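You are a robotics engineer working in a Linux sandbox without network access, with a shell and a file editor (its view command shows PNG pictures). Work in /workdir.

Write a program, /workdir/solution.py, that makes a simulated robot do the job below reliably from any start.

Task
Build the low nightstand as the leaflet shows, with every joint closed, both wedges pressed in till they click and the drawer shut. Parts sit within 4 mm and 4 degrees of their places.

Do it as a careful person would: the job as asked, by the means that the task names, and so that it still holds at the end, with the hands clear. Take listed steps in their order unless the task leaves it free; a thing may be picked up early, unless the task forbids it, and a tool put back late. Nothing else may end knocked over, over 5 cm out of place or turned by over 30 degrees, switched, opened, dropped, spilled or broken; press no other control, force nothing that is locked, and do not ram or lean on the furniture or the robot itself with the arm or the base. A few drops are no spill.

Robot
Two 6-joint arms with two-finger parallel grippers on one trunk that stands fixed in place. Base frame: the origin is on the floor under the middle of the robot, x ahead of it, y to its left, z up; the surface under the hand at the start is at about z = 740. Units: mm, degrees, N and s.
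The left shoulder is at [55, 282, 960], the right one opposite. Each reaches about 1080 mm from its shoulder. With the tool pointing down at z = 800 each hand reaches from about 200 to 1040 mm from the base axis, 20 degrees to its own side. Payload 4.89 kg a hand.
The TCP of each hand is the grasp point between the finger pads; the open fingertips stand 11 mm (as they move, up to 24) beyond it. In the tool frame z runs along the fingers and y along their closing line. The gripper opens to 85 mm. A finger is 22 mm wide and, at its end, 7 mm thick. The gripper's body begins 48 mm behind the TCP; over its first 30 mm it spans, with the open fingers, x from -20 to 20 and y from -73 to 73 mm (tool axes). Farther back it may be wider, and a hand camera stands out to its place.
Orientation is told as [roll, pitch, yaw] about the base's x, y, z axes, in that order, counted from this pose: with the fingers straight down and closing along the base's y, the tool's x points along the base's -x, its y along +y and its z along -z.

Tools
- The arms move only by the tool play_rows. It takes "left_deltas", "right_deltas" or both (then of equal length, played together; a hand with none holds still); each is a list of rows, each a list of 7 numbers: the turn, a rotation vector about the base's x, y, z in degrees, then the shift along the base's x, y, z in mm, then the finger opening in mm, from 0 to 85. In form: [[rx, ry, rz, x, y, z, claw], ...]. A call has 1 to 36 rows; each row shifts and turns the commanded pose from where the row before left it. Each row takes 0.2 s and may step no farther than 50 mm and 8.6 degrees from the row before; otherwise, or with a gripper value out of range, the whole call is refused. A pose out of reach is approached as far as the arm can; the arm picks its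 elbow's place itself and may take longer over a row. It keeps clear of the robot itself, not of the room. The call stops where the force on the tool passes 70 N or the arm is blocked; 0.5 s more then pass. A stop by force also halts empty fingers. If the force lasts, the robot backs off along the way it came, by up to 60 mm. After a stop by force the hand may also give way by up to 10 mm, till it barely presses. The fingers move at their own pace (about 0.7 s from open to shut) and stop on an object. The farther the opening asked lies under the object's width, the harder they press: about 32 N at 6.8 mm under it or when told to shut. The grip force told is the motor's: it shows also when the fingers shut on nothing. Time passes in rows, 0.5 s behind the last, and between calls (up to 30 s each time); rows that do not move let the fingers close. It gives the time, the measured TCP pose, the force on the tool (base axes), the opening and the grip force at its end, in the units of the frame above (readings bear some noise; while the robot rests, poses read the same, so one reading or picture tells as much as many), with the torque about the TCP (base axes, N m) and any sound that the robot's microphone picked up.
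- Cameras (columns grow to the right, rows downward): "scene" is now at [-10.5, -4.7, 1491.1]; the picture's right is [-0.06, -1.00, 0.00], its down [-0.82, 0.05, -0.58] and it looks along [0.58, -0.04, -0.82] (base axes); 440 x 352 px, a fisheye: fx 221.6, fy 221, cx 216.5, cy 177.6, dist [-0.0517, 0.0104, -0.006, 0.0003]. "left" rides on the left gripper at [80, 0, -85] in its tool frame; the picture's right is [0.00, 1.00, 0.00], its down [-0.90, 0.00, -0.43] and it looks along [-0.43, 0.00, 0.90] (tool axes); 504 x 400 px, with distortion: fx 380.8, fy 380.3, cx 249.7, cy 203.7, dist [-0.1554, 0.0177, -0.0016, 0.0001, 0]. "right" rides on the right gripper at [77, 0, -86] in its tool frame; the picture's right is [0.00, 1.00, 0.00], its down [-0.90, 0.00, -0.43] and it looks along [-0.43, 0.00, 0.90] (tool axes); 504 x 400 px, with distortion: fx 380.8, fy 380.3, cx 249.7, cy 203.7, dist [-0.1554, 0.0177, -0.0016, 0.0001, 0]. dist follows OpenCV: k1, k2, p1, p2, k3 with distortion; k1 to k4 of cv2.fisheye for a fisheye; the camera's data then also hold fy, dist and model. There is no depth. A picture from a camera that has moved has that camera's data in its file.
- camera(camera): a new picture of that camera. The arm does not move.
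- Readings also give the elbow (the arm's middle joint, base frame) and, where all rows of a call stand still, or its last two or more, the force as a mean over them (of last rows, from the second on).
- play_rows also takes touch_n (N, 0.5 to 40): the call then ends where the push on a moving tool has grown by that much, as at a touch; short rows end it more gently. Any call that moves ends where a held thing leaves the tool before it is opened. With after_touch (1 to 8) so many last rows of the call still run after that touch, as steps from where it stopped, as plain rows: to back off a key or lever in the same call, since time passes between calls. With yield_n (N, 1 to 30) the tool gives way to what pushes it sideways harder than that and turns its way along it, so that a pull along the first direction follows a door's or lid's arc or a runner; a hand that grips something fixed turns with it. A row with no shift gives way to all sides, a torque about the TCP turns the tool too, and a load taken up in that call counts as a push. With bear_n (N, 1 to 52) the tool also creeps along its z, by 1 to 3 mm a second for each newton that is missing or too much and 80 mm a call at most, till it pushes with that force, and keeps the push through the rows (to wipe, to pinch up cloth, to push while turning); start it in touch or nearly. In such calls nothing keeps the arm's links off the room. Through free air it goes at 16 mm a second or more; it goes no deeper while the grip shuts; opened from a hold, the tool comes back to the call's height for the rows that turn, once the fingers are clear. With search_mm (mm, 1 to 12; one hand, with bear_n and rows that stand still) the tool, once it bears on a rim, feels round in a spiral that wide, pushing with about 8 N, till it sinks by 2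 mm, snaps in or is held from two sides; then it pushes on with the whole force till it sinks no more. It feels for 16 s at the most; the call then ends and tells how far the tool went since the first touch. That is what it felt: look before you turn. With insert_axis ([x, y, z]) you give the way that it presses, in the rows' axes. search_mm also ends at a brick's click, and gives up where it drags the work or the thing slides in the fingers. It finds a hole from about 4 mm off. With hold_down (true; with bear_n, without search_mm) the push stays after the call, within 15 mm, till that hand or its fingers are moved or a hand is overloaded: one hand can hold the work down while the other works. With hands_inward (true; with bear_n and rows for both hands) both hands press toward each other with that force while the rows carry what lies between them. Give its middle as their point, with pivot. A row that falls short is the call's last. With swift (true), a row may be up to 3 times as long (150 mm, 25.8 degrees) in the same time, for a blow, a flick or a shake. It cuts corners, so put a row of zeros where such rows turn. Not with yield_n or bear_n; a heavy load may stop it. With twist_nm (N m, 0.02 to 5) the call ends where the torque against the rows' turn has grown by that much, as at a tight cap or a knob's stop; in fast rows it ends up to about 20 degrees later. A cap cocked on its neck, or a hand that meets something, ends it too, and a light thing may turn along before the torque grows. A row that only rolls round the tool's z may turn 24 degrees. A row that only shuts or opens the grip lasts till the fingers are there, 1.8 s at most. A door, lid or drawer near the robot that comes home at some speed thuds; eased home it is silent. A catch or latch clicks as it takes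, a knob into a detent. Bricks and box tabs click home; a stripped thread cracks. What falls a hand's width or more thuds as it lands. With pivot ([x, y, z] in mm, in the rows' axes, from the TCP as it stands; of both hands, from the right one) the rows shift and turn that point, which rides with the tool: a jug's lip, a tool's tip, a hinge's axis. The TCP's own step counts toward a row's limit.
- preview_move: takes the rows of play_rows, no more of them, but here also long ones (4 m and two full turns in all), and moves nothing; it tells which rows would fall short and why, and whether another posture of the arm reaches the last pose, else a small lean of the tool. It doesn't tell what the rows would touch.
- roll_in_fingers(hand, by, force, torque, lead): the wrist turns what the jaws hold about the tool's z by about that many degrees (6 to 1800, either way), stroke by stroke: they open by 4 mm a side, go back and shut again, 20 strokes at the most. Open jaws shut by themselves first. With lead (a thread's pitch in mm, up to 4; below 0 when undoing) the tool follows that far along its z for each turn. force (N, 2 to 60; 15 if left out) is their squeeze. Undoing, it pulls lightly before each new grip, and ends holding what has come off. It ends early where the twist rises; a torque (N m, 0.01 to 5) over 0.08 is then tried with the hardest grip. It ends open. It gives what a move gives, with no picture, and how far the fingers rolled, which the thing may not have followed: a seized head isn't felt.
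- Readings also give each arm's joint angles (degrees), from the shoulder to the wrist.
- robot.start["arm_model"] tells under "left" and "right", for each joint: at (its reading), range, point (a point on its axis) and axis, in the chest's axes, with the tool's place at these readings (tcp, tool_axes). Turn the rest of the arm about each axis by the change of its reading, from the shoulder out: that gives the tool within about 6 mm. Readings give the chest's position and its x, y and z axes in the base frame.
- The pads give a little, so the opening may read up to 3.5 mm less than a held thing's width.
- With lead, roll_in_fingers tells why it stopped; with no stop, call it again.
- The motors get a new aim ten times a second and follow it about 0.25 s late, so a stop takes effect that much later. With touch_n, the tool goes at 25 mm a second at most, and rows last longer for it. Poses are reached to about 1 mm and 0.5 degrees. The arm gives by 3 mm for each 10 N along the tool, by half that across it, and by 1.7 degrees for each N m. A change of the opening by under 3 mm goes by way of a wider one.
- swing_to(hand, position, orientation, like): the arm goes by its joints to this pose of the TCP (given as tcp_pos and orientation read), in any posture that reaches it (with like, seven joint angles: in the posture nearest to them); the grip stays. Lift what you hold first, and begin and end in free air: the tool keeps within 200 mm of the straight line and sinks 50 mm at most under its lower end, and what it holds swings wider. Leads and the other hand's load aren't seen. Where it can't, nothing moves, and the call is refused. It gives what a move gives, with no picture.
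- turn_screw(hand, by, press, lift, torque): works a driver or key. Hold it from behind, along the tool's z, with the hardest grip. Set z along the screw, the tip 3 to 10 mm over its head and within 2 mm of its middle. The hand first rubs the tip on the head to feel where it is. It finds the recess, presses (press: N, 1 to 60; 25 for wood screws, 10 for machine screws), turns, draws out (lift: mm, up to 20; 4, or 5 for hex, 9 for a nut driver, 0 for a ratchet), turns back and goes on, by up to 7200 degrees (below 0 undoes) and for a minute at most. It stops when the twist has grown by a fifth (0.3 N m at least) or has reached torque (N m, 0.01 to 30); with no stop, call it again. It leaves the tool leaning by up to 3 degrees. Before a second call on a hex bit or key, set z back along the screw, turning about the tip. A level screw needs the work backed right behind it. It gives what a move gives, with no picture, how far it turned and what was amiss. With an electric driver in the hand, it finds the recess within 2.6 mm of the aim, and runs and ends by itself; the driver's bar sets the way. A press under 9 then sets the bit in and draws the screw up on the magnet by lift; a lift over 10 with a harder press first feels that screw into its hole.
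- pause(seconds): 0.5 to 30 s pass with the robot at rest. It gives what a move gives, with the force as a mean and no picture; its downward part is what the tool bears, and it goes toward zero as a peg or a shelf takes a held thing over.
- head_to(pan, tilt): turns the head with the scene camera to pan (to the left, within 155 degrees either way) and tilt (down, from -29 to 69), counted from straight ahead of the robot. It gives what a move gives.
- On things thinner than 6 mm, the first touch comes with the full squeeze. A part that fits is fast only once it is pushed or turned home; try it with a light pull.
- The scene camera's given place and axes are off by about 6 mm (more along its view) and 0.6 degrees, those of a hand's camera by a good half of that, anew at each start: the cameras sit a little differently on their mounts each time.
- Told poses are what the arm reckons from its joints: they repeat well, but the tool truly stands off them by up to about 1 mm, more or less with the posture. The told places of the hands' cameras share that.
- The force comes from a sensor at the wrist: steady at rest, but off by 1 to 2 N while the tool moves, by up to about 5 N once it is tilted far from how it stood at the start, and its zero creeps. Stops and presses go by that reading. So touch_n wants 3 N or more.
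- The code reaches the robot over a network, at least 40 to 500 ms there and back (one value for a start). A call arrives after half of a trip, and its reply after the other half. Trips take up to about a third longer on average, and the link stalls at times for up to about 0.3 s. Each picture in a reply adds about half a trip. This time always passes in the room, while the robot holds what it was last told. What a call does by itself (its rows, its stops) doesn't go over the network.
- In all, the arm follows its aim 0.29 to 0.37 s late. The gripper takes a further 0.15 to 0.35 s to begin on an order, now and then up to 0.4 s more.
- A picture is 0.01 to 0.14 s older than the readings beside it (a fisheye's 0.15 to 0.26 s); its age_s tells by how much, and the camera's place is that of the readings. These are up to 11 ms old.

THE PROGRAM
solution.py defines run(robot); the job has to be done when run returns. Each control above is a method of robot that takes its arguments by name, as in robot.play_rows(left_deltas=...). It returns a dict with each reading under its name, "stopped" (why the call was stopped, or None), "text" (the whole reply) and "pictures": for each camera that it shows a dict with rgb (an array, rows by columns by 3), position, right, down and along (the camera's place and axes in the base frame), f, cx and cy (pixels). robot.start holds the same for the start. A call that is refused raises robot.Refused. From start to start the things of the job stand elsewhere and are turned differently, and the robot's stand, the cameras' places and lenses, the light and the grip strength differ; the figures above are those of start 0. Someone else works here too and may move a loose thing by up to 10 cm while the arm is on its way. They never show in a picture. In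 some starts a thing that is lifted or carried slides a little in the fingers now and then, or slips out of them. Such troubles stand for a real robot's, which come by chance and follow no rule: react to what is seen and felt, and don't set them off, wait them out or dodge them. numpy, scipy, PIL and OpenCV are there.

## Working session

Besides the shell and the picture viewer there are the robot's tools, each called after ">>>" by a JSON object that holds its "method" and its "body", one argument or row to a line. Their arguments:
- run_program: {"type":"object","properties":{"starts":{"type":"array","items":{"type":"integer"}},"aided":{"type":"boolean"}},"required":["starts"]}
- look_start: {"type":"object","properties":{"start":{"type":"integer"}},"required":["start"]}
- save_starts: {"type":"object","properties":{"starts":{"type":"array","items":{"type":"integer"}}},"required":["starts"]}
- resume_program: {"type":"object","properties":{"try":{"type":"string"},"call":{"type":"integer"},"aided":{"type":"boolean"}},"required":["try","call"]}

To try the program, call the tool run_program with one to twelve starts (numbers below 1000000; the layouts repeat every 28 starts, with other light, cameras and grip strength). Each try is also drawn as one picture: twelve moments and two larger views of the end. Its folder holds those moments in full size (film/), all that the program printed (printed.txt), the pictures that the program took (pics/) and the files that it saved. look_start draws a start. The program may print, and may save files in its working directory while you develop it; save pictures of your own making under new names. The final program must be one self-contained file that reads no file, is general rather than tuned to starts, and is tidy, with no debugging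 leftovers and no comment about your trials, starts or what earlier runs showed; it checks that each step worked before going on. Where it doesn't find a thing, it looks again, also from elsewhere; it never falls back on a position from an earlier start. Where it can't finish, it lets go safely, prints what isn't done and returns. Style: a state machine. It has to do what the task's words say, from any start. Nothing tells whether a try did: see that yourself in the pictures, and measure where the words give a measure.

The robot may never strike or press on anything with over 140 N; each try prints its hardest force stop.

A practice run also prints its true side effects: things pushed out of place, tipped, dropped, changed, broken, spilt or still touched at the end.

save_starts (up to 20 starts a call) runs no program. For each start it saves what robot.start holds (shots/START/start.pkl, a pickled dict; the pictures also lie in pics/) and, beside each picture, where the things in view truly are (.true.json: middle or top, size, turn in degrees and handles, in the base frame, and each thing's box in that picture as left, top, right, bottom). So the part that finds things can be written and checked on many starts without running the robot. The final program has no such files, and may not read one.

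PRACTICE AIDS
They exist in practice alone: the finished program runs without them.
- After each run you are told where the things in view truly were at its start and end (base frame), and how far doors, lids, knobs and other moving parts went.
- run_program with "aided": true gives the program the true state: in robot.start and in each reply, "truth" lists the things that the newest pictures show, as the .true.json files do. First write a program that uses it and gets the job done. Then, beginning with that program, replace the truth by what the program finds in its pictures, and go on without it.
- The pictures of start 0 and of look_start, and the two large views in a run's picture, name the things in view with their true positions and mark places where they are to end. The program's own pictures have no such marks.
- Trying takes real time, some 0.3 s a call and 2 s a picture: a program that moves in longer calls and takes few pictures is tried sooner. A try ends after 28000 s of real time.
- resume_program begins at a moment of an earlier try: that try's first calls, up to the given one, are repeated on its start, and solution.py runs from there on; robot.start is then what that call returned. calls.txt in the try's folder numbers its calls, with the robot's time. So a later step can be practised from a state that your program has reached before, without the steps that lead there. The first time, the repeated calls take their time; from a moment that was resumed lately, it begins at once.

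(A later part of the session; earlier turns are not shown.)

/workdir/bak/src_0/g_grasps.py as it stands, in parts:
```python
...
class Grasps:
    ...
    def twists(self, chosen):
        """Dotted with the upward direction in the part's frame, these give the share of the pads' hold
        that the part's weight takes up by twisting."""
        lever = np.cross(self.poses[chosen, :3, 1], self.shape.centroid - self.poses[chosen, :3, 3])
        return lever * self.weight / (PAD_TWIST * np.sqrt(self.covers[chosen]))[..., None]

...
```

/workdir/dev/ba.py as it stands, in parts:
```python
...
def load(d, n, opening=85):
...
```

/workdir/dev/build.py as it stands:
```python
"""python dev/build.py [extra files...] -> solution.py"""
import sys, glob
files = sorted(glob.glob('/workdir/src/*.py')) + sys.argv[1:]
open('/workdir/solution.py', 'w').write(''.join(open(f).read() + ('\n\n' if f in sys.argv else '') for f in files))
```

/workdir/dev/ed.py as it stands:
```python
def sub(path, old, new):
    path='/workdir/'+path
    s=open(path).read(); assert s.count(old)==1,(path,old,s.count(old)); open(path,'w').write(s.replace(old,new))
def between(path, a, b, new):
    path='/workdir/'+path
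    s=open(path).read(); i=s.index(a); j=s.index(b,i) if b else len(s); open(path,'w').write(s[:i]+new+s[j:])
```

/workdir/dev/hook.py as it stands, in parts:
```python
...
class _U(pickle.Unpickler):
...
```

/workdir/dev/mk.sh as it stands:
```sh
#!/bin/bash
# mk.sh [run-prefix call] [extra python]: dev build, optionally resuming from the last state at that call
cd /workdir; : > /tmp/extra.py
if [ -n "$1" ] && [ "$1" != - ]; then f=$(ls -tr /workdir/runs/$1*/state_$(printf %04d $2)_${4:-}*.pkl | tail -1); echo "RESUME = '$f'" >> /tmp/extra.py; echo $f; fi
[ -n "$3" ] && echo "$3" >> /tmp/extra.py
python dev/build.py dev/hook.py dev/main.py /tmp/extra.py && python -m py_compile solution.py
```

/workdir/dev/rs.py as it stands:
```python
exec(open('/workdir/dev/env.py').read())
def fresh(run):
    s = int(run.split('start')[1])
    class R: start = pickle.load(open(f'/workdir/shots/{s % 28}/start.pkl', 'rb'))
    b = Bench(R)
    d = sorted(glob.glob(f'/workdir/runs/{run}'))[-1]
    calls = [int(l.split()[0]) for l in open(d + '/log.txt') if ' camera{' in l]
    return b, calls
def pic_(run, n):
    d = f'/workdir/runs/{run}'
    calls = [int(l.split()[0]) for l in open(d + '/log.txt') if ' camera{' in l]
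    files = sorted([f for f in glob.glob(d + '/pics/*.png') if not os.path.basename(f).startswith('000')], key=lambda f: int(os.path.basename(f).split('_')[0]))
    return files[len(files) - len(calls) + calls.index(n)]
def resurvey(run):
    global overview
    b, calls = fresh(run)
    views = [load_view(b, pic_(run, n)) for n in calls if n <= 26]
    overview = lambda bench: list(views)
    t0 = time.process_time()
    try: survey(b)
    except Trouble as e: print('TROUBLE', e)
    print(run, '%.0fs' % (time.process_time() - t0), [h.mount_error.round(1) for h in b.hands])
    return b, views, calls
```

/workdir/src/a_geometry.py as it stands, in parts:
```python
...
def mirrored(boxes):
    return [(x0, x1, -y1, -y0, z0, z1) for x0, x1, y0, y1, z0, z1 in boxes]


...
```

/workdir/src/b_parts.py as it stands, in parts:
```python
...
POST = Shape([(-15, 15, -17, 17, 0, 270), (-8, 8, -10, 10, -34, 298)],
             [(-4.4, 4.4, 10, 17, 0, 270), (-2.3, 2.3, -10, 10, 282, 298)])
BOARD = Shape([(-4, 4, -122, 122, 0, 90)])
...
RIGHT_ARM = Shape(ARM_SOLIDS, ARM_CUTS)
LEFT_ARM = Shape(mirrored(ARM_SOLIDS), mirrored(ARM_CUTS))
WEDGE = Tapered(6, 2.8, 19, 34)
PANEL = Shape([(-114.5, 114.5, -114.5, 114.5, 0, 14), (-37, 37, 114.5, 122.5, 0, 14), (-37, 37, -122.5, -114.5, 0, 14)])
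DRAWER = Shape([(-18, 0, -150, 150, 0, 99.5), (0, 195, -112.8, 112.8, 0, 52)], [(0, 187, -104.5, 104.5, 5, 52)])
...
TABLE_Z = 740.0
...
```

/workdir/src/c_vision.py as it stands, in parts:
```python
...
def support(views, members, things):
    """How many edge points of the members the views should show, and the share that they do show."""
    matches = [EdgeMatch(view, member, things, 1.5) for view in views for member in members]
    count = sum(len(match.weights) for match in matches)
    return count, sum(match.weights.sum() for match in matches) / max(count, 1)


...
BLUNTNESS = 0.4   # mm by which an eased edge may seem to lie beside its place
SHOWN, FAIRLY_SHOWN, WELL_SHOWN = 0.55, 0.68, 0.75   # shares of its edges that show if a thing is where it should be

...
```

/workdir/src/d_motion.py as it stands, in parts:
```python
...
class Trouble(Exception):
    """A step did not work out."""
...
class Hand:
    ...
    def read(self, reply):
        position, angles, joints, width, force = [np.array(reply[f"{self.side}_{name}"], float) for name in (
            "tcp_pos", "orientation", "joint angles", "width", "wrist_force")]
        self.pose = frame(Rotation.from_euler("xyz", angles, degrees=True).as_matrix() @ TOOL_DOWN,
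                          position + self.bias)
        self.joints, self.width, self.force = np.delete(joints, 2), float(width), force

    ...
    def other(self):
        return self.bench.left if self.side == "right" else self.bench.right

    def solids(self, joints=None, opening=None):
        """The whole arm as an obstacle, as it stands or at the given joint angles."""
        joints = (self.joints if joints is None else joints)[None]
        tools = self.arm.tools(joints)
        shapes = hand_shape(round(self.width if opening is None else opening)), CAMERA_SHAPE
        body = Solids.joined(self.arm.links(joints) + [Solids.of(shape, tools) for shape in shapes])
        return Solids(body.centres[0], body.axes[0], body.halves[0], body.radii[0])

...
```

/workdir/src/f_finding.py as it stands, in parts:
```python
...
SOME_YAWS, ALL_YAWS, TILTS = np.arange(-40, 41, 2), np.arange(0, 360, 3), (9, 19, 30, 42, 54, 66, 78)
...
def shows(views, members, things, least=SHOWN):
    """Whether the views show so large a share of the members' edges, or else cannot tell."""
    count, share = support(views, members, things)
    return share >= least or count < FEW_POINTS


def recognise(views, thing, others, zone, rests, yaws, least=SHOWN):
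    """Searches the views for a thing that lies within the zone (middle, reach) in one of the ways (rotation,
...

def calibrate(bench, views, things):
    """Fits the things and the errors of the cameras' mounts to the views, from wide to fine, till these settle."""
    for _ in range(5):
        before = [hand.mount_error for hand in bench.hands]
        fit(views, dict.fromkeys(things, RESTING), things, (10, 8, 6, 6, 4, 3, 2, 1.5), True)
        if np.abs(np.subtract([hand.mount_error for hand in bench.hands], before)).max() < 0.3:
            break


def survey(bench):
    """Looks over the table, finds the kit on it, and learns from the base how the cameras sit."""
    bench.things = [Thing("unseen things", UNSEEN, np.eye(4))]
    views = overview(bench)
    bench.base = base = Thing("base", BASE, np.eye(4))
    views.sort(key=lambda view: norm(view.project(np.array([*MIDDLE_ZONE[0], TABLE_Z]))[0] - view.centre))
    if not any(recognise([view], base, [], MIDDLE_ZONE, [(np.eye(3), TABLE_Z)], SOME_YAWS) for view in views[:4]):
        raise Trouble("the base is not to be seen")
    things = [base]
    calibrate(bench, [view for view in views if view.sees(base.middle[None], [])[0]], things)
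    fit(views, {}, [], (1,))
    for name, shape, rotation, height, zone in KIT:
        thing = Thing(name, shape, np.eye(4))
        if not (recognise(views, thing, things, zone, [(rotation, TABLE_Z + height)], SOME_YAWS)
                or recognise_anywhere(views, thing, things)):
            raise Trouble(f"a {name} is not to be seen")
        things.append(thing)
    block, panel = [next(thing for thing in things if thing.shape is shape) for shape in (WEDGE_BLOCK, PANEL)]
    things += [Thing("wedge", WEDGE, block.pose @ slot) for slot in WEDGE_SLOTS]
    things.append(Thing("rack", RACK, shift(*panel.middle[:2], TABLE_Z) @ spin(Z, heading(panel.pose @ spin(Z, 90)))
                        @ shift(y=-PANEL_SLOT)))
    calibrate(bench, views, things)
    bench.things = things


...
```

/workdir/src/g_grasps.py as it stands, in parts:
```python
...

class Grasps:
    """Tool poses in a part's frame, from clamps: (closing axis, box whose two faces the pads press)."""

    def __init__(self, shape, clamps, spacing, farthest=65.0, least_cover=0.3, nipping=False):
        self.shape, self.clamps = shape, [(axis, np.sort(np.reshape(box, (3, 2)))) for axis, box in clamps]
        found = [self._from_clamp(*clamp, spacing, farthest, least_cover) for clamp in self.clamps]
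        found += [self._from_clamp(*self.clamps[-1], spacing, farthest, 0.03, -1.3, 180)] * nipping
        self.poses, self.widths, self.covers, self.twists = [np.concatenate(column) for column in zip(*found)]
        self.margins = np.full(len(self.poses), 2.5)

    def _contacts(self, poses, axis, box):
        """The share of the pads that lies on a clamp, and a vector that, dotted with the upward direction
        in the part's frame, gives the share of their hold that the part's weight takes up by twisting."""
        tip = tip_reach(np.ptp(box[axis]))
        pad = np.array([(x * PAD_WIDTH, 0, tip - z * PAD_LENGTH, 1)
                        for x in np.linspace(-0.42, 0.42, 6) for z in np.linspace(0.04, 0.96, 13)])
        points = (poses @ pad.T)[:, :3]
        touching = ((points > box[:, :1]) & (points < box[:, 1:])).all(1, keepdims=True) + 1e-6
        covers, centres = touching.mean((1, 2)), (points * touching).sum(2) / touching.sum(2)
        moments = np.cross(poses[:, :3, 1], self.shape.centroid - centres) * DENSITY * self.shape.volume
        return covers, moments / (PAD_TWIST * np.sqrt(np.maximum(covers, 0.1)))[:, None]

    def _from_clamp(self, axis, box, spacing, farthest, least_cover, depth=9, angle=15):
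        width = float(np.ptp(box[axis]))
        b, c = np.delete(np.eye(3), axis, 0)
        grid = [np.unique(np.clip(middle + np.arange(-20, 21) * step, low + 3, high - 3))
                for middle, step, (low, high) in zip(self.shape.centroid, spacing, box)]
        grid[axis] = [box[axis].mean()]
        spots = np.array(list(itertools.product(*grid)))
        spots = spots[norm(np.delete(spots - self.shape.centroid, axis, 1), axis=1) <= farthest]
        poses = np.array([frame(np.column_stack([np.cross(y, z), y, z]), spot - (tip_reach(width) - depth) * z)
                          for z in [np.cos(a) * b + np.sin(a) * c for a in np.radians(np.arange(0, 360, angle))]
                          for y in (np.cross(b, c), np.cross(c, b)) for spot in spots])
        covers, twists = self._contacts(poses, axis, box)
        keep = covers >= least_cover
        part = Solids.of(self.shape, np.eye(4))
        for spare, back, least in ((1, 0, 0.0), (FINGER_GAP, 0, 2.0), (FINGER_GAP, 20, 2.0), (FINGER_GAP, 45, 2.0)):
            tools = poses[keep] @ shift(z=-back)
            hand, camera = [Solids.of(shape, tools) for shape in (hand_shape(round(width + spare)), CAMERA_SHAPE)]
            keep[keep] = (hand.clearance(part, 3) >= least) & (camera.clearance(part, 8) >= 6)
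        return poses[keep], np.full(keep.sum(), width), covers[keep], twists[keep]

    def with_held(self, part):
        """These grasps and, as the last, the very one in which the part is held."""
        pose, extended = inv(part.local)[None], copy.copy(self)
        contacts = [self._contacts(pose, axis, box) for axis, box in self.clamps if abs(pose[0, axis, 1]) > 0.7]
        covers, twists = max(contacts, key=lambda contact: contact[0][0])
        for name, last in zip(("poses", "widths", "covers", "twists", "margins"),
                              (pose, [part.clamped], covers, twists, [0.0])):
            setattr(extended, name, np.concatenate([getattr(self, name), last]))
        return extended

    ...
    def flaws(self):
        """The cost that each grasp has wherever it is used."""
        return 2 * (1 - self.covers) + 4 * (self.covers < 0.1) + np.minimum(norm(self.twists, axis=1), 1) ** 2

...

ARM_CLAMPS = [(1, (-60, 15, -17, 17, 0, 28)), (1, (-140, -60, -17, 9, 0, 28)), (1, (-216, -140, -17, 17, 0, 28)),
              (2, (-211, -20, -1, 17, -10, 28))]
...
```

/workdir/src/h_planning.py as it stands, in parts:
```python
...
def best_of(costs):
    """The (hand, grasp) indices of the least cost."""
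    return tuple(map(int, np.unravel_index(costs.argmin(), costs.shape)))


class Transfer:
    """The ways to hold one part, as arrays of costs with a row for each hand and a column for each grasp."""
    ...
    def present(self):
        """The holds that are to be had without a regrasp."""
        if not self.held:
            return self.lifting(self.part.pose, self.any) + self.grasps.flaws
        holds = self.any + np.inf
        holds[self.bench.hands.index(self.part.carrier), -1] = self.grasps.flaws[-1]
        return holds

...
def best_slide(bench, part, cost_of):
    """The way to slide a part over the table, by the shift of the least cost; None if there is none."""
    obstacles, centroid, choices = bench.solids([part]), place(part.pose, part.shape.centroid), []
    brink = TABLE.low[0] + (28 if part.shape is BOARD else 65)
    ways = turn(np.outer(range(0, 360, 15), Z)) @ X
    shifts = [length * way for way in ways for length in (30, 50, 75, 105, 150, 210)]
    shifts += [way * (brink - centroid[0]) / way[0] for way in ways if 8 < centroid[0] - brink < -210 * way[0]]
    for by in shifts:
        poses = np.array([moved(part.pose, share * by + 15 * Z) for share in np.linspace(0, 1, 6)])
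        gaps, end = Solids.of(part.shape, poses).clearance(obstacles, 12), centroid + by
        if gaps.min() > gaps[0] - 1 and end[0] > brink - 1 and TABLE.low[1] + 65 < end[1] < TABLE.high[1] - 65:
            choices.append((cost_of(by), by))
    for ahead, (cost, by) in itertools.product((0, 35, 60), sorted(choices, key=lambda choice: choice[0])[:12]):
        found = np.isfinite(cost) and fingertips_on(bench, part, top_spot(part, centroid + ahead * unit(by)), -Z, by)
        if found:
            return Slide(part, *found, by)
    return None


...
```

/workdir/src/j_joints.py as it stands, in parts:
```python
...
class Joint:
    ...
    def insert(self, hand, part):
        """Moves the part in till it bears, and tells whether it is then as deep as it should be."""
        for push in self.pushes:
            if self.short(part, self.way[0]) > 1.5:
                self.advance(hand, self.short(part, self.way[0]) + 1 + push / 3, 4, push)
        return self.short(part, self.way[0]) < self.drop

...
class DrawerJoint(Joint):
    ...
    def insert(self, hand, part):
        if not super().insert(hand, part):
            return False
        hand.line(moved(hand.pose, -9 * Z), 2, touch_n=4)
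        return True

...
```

```bash
cd /workdir; python - <<'E'
import sys; sys.path.insert(0,'dev')
from ed import *
# survey: lenient search, strict check
sub('src/f_finding.py', """        if not (recognise(views, thing, things, zone, [(rotation, TABLE_Z + height)], SOME_YAWS)
""", """        if not (recognise(views, thing, things, zone, [(rotation, TABLE_Z + height)], SOME_YAWS, GLIMPSED)
""")
sub('src/f_finding.py', """    calibrate(bench, views, things)
    bench.things = things
""", """    calibrate(bench, views, things)
    for thing in things:
        if not shows(views, [thing], things):
            raise Trouble(f"a {thing.name} is not clearly seen")
    bench.things = things
""")
sub('src/c_vision.py', "SHOWN, FAIRLY_SHOWN, WELL_SHOWN = 0.55, 0.68, 0.75   # shares of its edges that show if a thing is where it should be",
 "GLIMPSED, SHOWN, FAIRLY_SHOWN, WELL_SHOWN = 0.46, 0.55, 0.68, 0.75   # shares of a thing's edges that are found")
# clamps
between('src/g_grasps.py', 'class Grasps:', '    def _contacts', '''# A box whose two faces the pads press along an axis. The fingertips go so deep beyond a spot of it, from directions so
# many degrees apart, and at least so much of the pads has to lie on it. A makeshift one is for want of any other.
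Clamp = collections.namedtuple("Clamp", "axis box least_cover depth angle makeshift", defaults=(0.3, 9, 15, False))


class Grasps:
    """Tool poses in a part's frame that clamp it, at spots so far apart and at most so far from its centroid."""

    def __init__(self, shape, clamps, spacing, farthest=65.0):
        self.shape, self.clamps = shape, [clamp._replace(box=np.sort(np.reshape(clamp.box, (3, 2)))) for clamp in clamps]
        found = [self._from_clamp(clamp, spacing, farthest) for clamp in self.clamps]
        self.poses, self.widths, self.covers, self.twists, self.makeshifts = map(np.concatenate, zip(*found))
        self.margins = np.full(len(self.poses), 2.5)

''')
sub('src/g_grasps.py', """    def _from_clamp(self, axis, box, spacing, farthest, least_cover, depth=9, angle=15):
        width""", """    def _from_clamp(self, clamp, spacing, farthest):
        axis, box, least_cover, depth, angle, makeshift = clamp
        width""")
sub('src/g_grasps.py', "return poses[keep], np.full(keep.sum(), width), covers[keep], twists[keep]", "return poses[keep], np.full(keep.sum(), width), covers[keep], twists[keep], np.full(keep.sum(), makeshift)")
sub('src/g_grasps.py', "for axis, box in self.clamps if abs", "for axis, box, *_ in self.clamps if abs")
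sub('src/g_grasps.py', """zip(("poses", "widths", "covers", "twists", "margins"),
                              (pose, [part.clamped], covers, twists, [0.0])):""", """zip(("poses", "widths", "covers", "twists", "makeshifts", "margins"),
                              (pose, [part.clamped], covers, twists, covers < 0.1, [0.0])):""")
sub('src/g_grasps.py', "4 * (self.covers < 0.1)", "4 * self.makeshifts")
between('src/g_grasps.py', 'ARM_CLAMPS = ', None, '''ARM_CLAMPS = [Clamp(1, (-60, 15, -17, 17, 0, 28)), Clamp(1, (-140, -60, -17, 9, 0, 28)),
              Clamp(1, (-216, -140, -17, 17, 0, 28)), Clamp(2, (-211, -20, -1, 17, -10, 28))]
WEDGE_BOX = (-3, 3, -9.5, 9.5, 0, 34)
WEDGE_CLAMPS = [Clamp(0, WEDGE_BOX, 0.12), Clamp(1, WEDGE_BOX, 0.12), Clamp(1, WEDGE_BOX, 0.05, 2, 30, True),
                Clamp(1, WEDGE_BOX, 0.03, -1.3, 180, True)]


@functools.lru_cache(None)
def grasps_of(shape):
    if shape is POST:
        return Grasps(shape, [Clamp(axis, POST.solids[0], 0.4) for axis in (0, 1)], (6, 7, 12), 75)
    if shape is BOARD:
        return Grasps(shape, [Clamp(0, shape.boxes[0])], (1, 12, 9), 115)
    if shape is RIGHT_ARM:
        return Grasps(shape, ARM_CLAMPS, (6, 3, 3), 62)
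    if shape is LEFT_ARM:
        return Grasps(shape, [clamp._replace(box=mirrored([clamp.box])[0]) for clamp in ARM_CLAMPS], (6, 3, 3), 62)
    if shape is WEDGE:
        return Grasps(shape, WEDGE_CLAMPS, (9, 6, 3))
    if shape is PANEL:
        return Grasps(shape, [Clamp(2, shape.boxes[0], 0.8)], (10, 15, 1), 116)
    return Grasps(shape, [Clamp(0, shape.solids[0], 0.8)], (1, 8, 6), 60)
''')
sub('src/h_planning.py', "(28 if part.shape is BOARD else 65)", "(28 if part.shape in (BOARD, WEDGE) else 65)")
E
sed -n 60,281p src/a_geometry.py
```

```text
def place(pose, points):
    return np.asarray(points, float) @ pose[:3, :3].T + pose[:3, 3]


def unit(vector):
    return np.asarray(vector, float) / norm(vector)


def wrap(degrees):
    return (degrees + 180.0) % 360.0 - 180.0


def heading(pose):
    return np.degrees(np.arctan2(pose[1, 0], pose[0, 0]))


def gap(a, b):
    """Distance and angle between two poses."""
    return norm(a[:3, 3] - b[:3, 3]), norm(turn_vector(a[:3, :3] @ b[:3, :3].T))


def blend(a, b, share):
    rotation = turn(share * turn_vector(b[:3, :3] @ a[:3, :3].T)) @ a[:3, :3]
    return frame(rotation, a[:3, 3] + share * (b[:3, 3] - a[:3, 3]))


def tool_at(origin, lean=0.0, yaw=0.0, roll=0.0):
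    """A tool that points down, is leant forward, then yawed, and is rolled about its own z."""
    return frame(turn(Z * yaw) @ turn(-Y * lean) @ TOOL_DOWN @ turn(Z * roll), origin)


def tool_along(origin, pointing, camera_side):
    """A tool with its fingers along one direction and its camera toward another."""
    z = unit(pointing)
    x = unit(np.asarray(camera_side, float) - z * np.dot(camera_side, z))
    return frame(np.column_stack([x, np.cross(z, x), z]), origin)


# ---------------------------------------------------------------------------
# Shapes: boxes (x0, x1, y0, y1, z0, z1) with boxes cut out of them
# ---------------------------------------------------------------------------
class Shape:
    def __init__(self, solids, cuts=()):
        self.solids = np.sort(np.reshape(np.array(solids, float), (-1, 3, 2)), 2)
        self.cuts = np.sort(np.reshape(np.array(cuts, float), (-1, 3, 2)), 2)
        self.lines = [np.unique(np.concatenate([self.solids, self.cuts])[:, a]) for a in range(3)]
        self.boxes = self._merge(self._cells()) if len(cuts) else self.solids
        self.low, self.high = self.boxes[:, :, 0].min(0), self.boxes[:, :, 1].max(0)
        self.middle = (self.low + self.high) / 2
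        self.corners = np.array([c for box in self.boxes for c in itertools.product(*box)])
        volumes = np.diff(self.boxes).prod((1, 2))
        self.volume, self.centroid = volumes.sum(), np.average(self.boxes.mean(2), 0, volumes)

    def _cells(self):
        """Which cells of the grid of all box faces are filled."""
        middles = np.stack(np.meshgrid(*[(g[1:] + g[:-1]) / 2 for g in self.lines], indexing="ij"), -1)

        def within(boxes):
            cell = middles[..., None, :]
            return ((cell > boxes[:, :, 0]) & (cell < boxes[:, :, 1])).all(-1).any(-1)

        return within(self.solids) & ~within(self.cuts)

    def _merge(self, left):
        boxes = []
        while left.any():
            low = np.argwhere(left)[0]
            high = low + 1
            for axis in (2, 1, 0):
                while high[axis] < left.shape[axis]:
                    high[axis] += 1
                    if not left[tuple(map(slice, low, high))].all():
                        high[axis] -= 1
                        break
            left[tuple(map(slice, low, high))] = False
            boxes.append([(self.lines[a][low[a]], self.lines[a][high[a]]) for a in range(3)])
        return np.array(boxes)

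    def edges(self):
        filled, edges = np.pad(self._cells(), 1), []
        for a in range(3):
            b, c = (a + 1) % 3, (a + 2) % 3
            cells = np.transpose(filled, (a, b, c)).astype(int)
            around = cells[:, 1:, 1:] + cells[:, :-1, 1:] + cells[:, 1:, :-1] + cells[:, :-1, :-1]
            for j, k in np.ndindex(around.shape[1:]):
                steps = np.diff(around[:, j, k] % 2)
                for first, last in zip(np.flatnonzero(steps > 0), np.flatnonzero(steps < 0)):
                    edge = np.zeros((2, 3))
                    edge[:, a] = self.lines[a][[first, last]]
                    edge[:, b], edge[:, c] = self.lines[b][j], self.lines[c][k]
                    edges.append(edge)
        return np.array(edges)

    def rests(self):
        """The ways to lie on a level surface: (rotation, degrees of tilt that it takes to topple)."""
        rests = []
        for plane in np.unique(ConvexHull(self.corners).equations.round(5), axis=0):
            rotation = Rotation.align_vectors([-Z], [plane[:3]])[0].as_matrix()
            corners = (self.corners - self.centroid) @ rotation.T
            height = -corners[:, 2].min()
            foot = ConvexHull(corners[corners[:, 2] < 0.1 - height, :2])
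            steadiness = np.degrees(np.arctan2(-foot.equations[:, 2].max(), height))
            if steadiness > 4:
                rests.append((rotation, steadiness))
        return sorted(rests, key=lambda rest: -rest[1])

    def lying(self, rotation, spot):
        """The pose, so turned, that has its centroid over the spot and its lowest point at the spot's height."""
        pose = frame(rotation, spot - rotation @ self.centroid)
        pose[2, 3] = spot[2] - (self.corners @ rotation[2]).min()
        return pose

    def edge_points(self, spacing, margin=1.0):
        """Points along all edges, with the edges' directions and numbers."""
        points, directions, numbers = [], [], []
        for start, end in self.edges:
            length = norm(end - start)
            if length > 2 * margin + 1:
                count = max(1, round((length - 2 * margin) / spacing))
                along = margin + (np.arange(count) + 0.5) * (length - 2 * margin) / count
                points.append(start + np.outer(along / length, end - start))
                directions.append(np.tile((end - start) / length, (count, 1)))
                numbers += [len(points)] * count
        return np.concatenate(points), np.concatenate(directions), np.array(numbers)

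    def distance(self, points):
        """Distance from points in the shape's frame; below 0 inside."""
        p = points[:, None, :]
        out = np.maximum(self.boxes[:, :, 0] - p, p - self.boxes[:, :, 1])
        return (norm(np.maximum(out, 0), axis=2) + np.minimum(out.max(2), 0)).min(1)

    def hides(self, eye, points):
        """Which points lie behind the shape, seen from the eye (all in the shape's frame)."""
        rays = points - eye
        rays[np.abs(rays) < 1e-9] = 1e-9
        cuts = (self.boxes - eye[:, None])[None] / rays[:, None, :, None]
        enter = np.minimum(cuts[..., 0], cuts[..., 1]).max(2)
        leave = np.maximum(cuts[..., 0], cuts[..., 1]).min(2)
        length = norm(rays, axis=1)[:, None]
        return (((np.minimum(leave, 1) - enter) * length > 0.05) & (leave > 0)
                & ((1 - enter) * length > 0.6)).any(1)


class Tapered(Shape):
    """An upright plate that gets thinner along x from its top down to its foot."""

    def __init__(self, top, foot, width, height):
        super().__init__([(-across / 2, across / 2, -width / 2, width / 2, z, z + height / 3)
                          for across, z in np.linspace((foot, 0), (top, height), 3, False)])
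        rings = np.array([[(x * across / 2, y * width / 2, z) for x, y in ((-1, -1), (1, -1), (1, 1), (-1, 1))]
                          for across, z in ((foot, 0), (top, height))])
        self.edges = np.vstack([rings.swapaxes(0, 1), *np.stack([rings, np.roll(rings, 1, 1)], 2)])


def mirrored(boxes):
    return [(x0, x1, -y1, -y0, z0, z1) for x0, x1, y0, y1, z0, z1 in boxes]


class Solids:
    """Boxes with rounded edges, for collision checks. A leading array axis may count poses."""

    def __init__(self, centres, axes, halves, radii):
        count = centres.shape[:-1]
        self.centres, self.axes = centres, np.broadcast_to(axes, count + (3, 3))
        self.halves, self.radii = np.broadcast_to(halves, count + (3,)), np.broadcast_to(radii, count)

    @classmethod
    def of(cls, shape, poses):
        rotations = poses[..., None, :3, :3]
        centres = (rotations @ shape.boxes.mean(2)[..., None])[..., 0] + poses[..., None, :3, 3]
        return cls(centres, rotations, np.diff(shape.boxes)[..., 0] / 2, 0.0)

    @classmethod
    def rods(cls, starts, ends, radii):
        length = norm(ends - starts, axis=-1, keepdims=True)
        z = (ends - starts) / length
        x = np.cross(z, [0.31, 0.57, 0.76])
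        x /= norm(x, axis=-1, keepdims=True)
        return cls((starts + ends) / 2, np.stack([x, np.cross(z, x), z], -1), length * Z / 2, np.array(radii))

    @classmethod
    def joined(cls, groups):
        axis = groups[0].radii.ndim - 1
        return cls(*[np.concatenate([getattr(group, name) for group in groups], axis)
                     for name in ("centres", "axes", "halves", "radii")])

    def over(self, count):
        """The arrays with a leading axis of so many poses."""
        size = (count, self.radii.shape[-1])
        return [np.broadcast_to(a, size + tail) for a, tail in
                ((self.centres, (3,)), (self.axes, (3, 3)), (self.halves, (3,)), (self.radii, ()))]

    def clearance(self, other, cap):
        """For each pose the least gap to the other solids (by separating axes), up to the cap."""
        count = len(self.centres) if self.radii.ndim > 1 else 1
        arrays = self.over(count) + other.over(count)
        return np.concatenate([self._gaps(*[array[first:first + 100] for array in arrays], cap)
                               for first in range(0, count, 100)] or [[]])

    @staticmethod
    def _gaps(ca, ra, ha, sa, cb, rb, hb, sb, cap):
        """Takes the centres, axes, halves and radii of the solids a and b."""
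        local = ((ca @ rb.swapaxes(1, 2).reshape(len(ca), 3, -1)).reshape(*sa.shape, -1, 3)
                 - np.einsum("njk,njkl->njl", cb, rb)[:, None])
        beyond = np.maximum(np.abs(local) - hb[:, None], 0)
        rough = np.sqrt(np.einsum("nijk,nijk->nij", beyond, beyond)) - (norm(ha, axis=-1) + sa)[:, :, None] - sb[:, None]
        n, i, j = np.nonzero(rough < cap)
        out = np.full(len(ca), float(cap))
        if len(n):
            a, b = ra[n, i].swapaxes(1, 2), rb[n, j].swapaxes(1, 2)
            apart = ca[n, i] - cb[n, j]
            outside = (beyond[n, i, j] * np.sign(local[n, i, j]))[:, None]
            ways = np.concatenate([a, b, np.cross(a[:, :, None], b[:, None]).reshape(-1, 9, 3), outside @ b], 1)
            length = norm(ways, axis=2, keepdims=True)
            ways = np.where(length > 1e-6, ways / np.maximum(length, 1e-6), a[:, :1])
            gaps = (np.abs(ways @ apart[..., None]) - np.abs(ways @ ra[n, i]) @ ha[n, i, :, None]
                    - np.abs(ways @ rb[n, j]) @ hb[n, j, :, None])
            np.minimum.at(out, n, gaps.max((1, 2)) - sa[n, i] - sb[n, j])
        return out
```

```bash
cd /workdir; cat > /tmp/t.py <<'E'
exec(open('/workdir/dev/rs.py').read())
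print([len(grasps_of(s).poses) for s in (POST, BOARD, LEFT_ARM, RIGHT_ARM, WEDGE, PANEL, DRAWER)], grasps_of(WEDGE).makeshifts.sum())
for run in ('037_start7', '037_start11'):
    u = _U(open(f'/tmp/{run}_f.pkl', 'rb')); u.robot = None; b, w = u.load()
    tr = Transfer(b, w); p = tr.present(); print('present', np.isfinite(p).sum(1), p.min())
    if np.isfinite(p).any(): g = best_of(p)[1]; print(tr.grasps.covers[g], w.pose @ tr.grasps.poses[g])
    s = best_slide(b, w, tr.slide_cost); print(s and s.by)
E
cat > /tmp/t2.py <<'E'
exec(open('/workdir/dev/rs.py').read())
b, views, calls = resurvey('037_start8'); print([(t.name, round(support(views, [t], b.things)[1], 2)) for t in b.things])
E
cat > /tmp/t3.py <<'E'
import glob
for f in sorted(glob.glob('/workdir/bak/src_6/*.py')): exec(open(f).read())
print([len(grasps_of(s).poses) for s in (POST, BOARD, LEFT_ARM, RIGHT_ARM, WEDGE, PANEL, DRAWER)])
E
(python /tmp/t2.py & python /tmp/t.py; python /tmp/t3.py; wait)
```

```text
[2456, 3264, 1078, 1078, 3360, 1232, 528] 308
present [0 0] inf
[-7.76 28.98  0.  ]
present [0 0] inf
[-38.82 144.89   0.  ]
[2456, 3264, 1078, 1078, 3096, 1232, 528]
037_start8 34s [array([-0.4,  3.5,  9.8,  0.1,  0.3, -0.2]), array([ 2.4,  1.6,  6.3, -0.1,  0.5, -0.3])]
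[('base', np.float64(0.88)), ('wedge block', np.float64(0.91)), ('left side arm', np.float64(0.83)), ('right side arm', np.float64(0.85)), ('post', np.float64(0.8)), ('post', np.float64(0.86)), ('top panel', np.float64(0.85)), ('drawer', np.float64(0.87)), ('back board', np.float64(0.87)), ('back board', np.float64(0.8)), ('back board', np.float64(0.73)), ('wedge', np.float64(0.88)), ('wedge', np.float64(0.87)), ('rack', np.float64(0.8))]
```

```bash
cd /workdir; mkdir -p bak/src_7 && cp src/*.py bak/src_7/; dev/mk.sh - 0 "def until(b): return len(b.troubles) > 8 or ROBOT.t > 2600"; tail -3 solution.py
```

```text
def until(b): return len(b.troubles) > 8 or ROBOT.t > 2600
```

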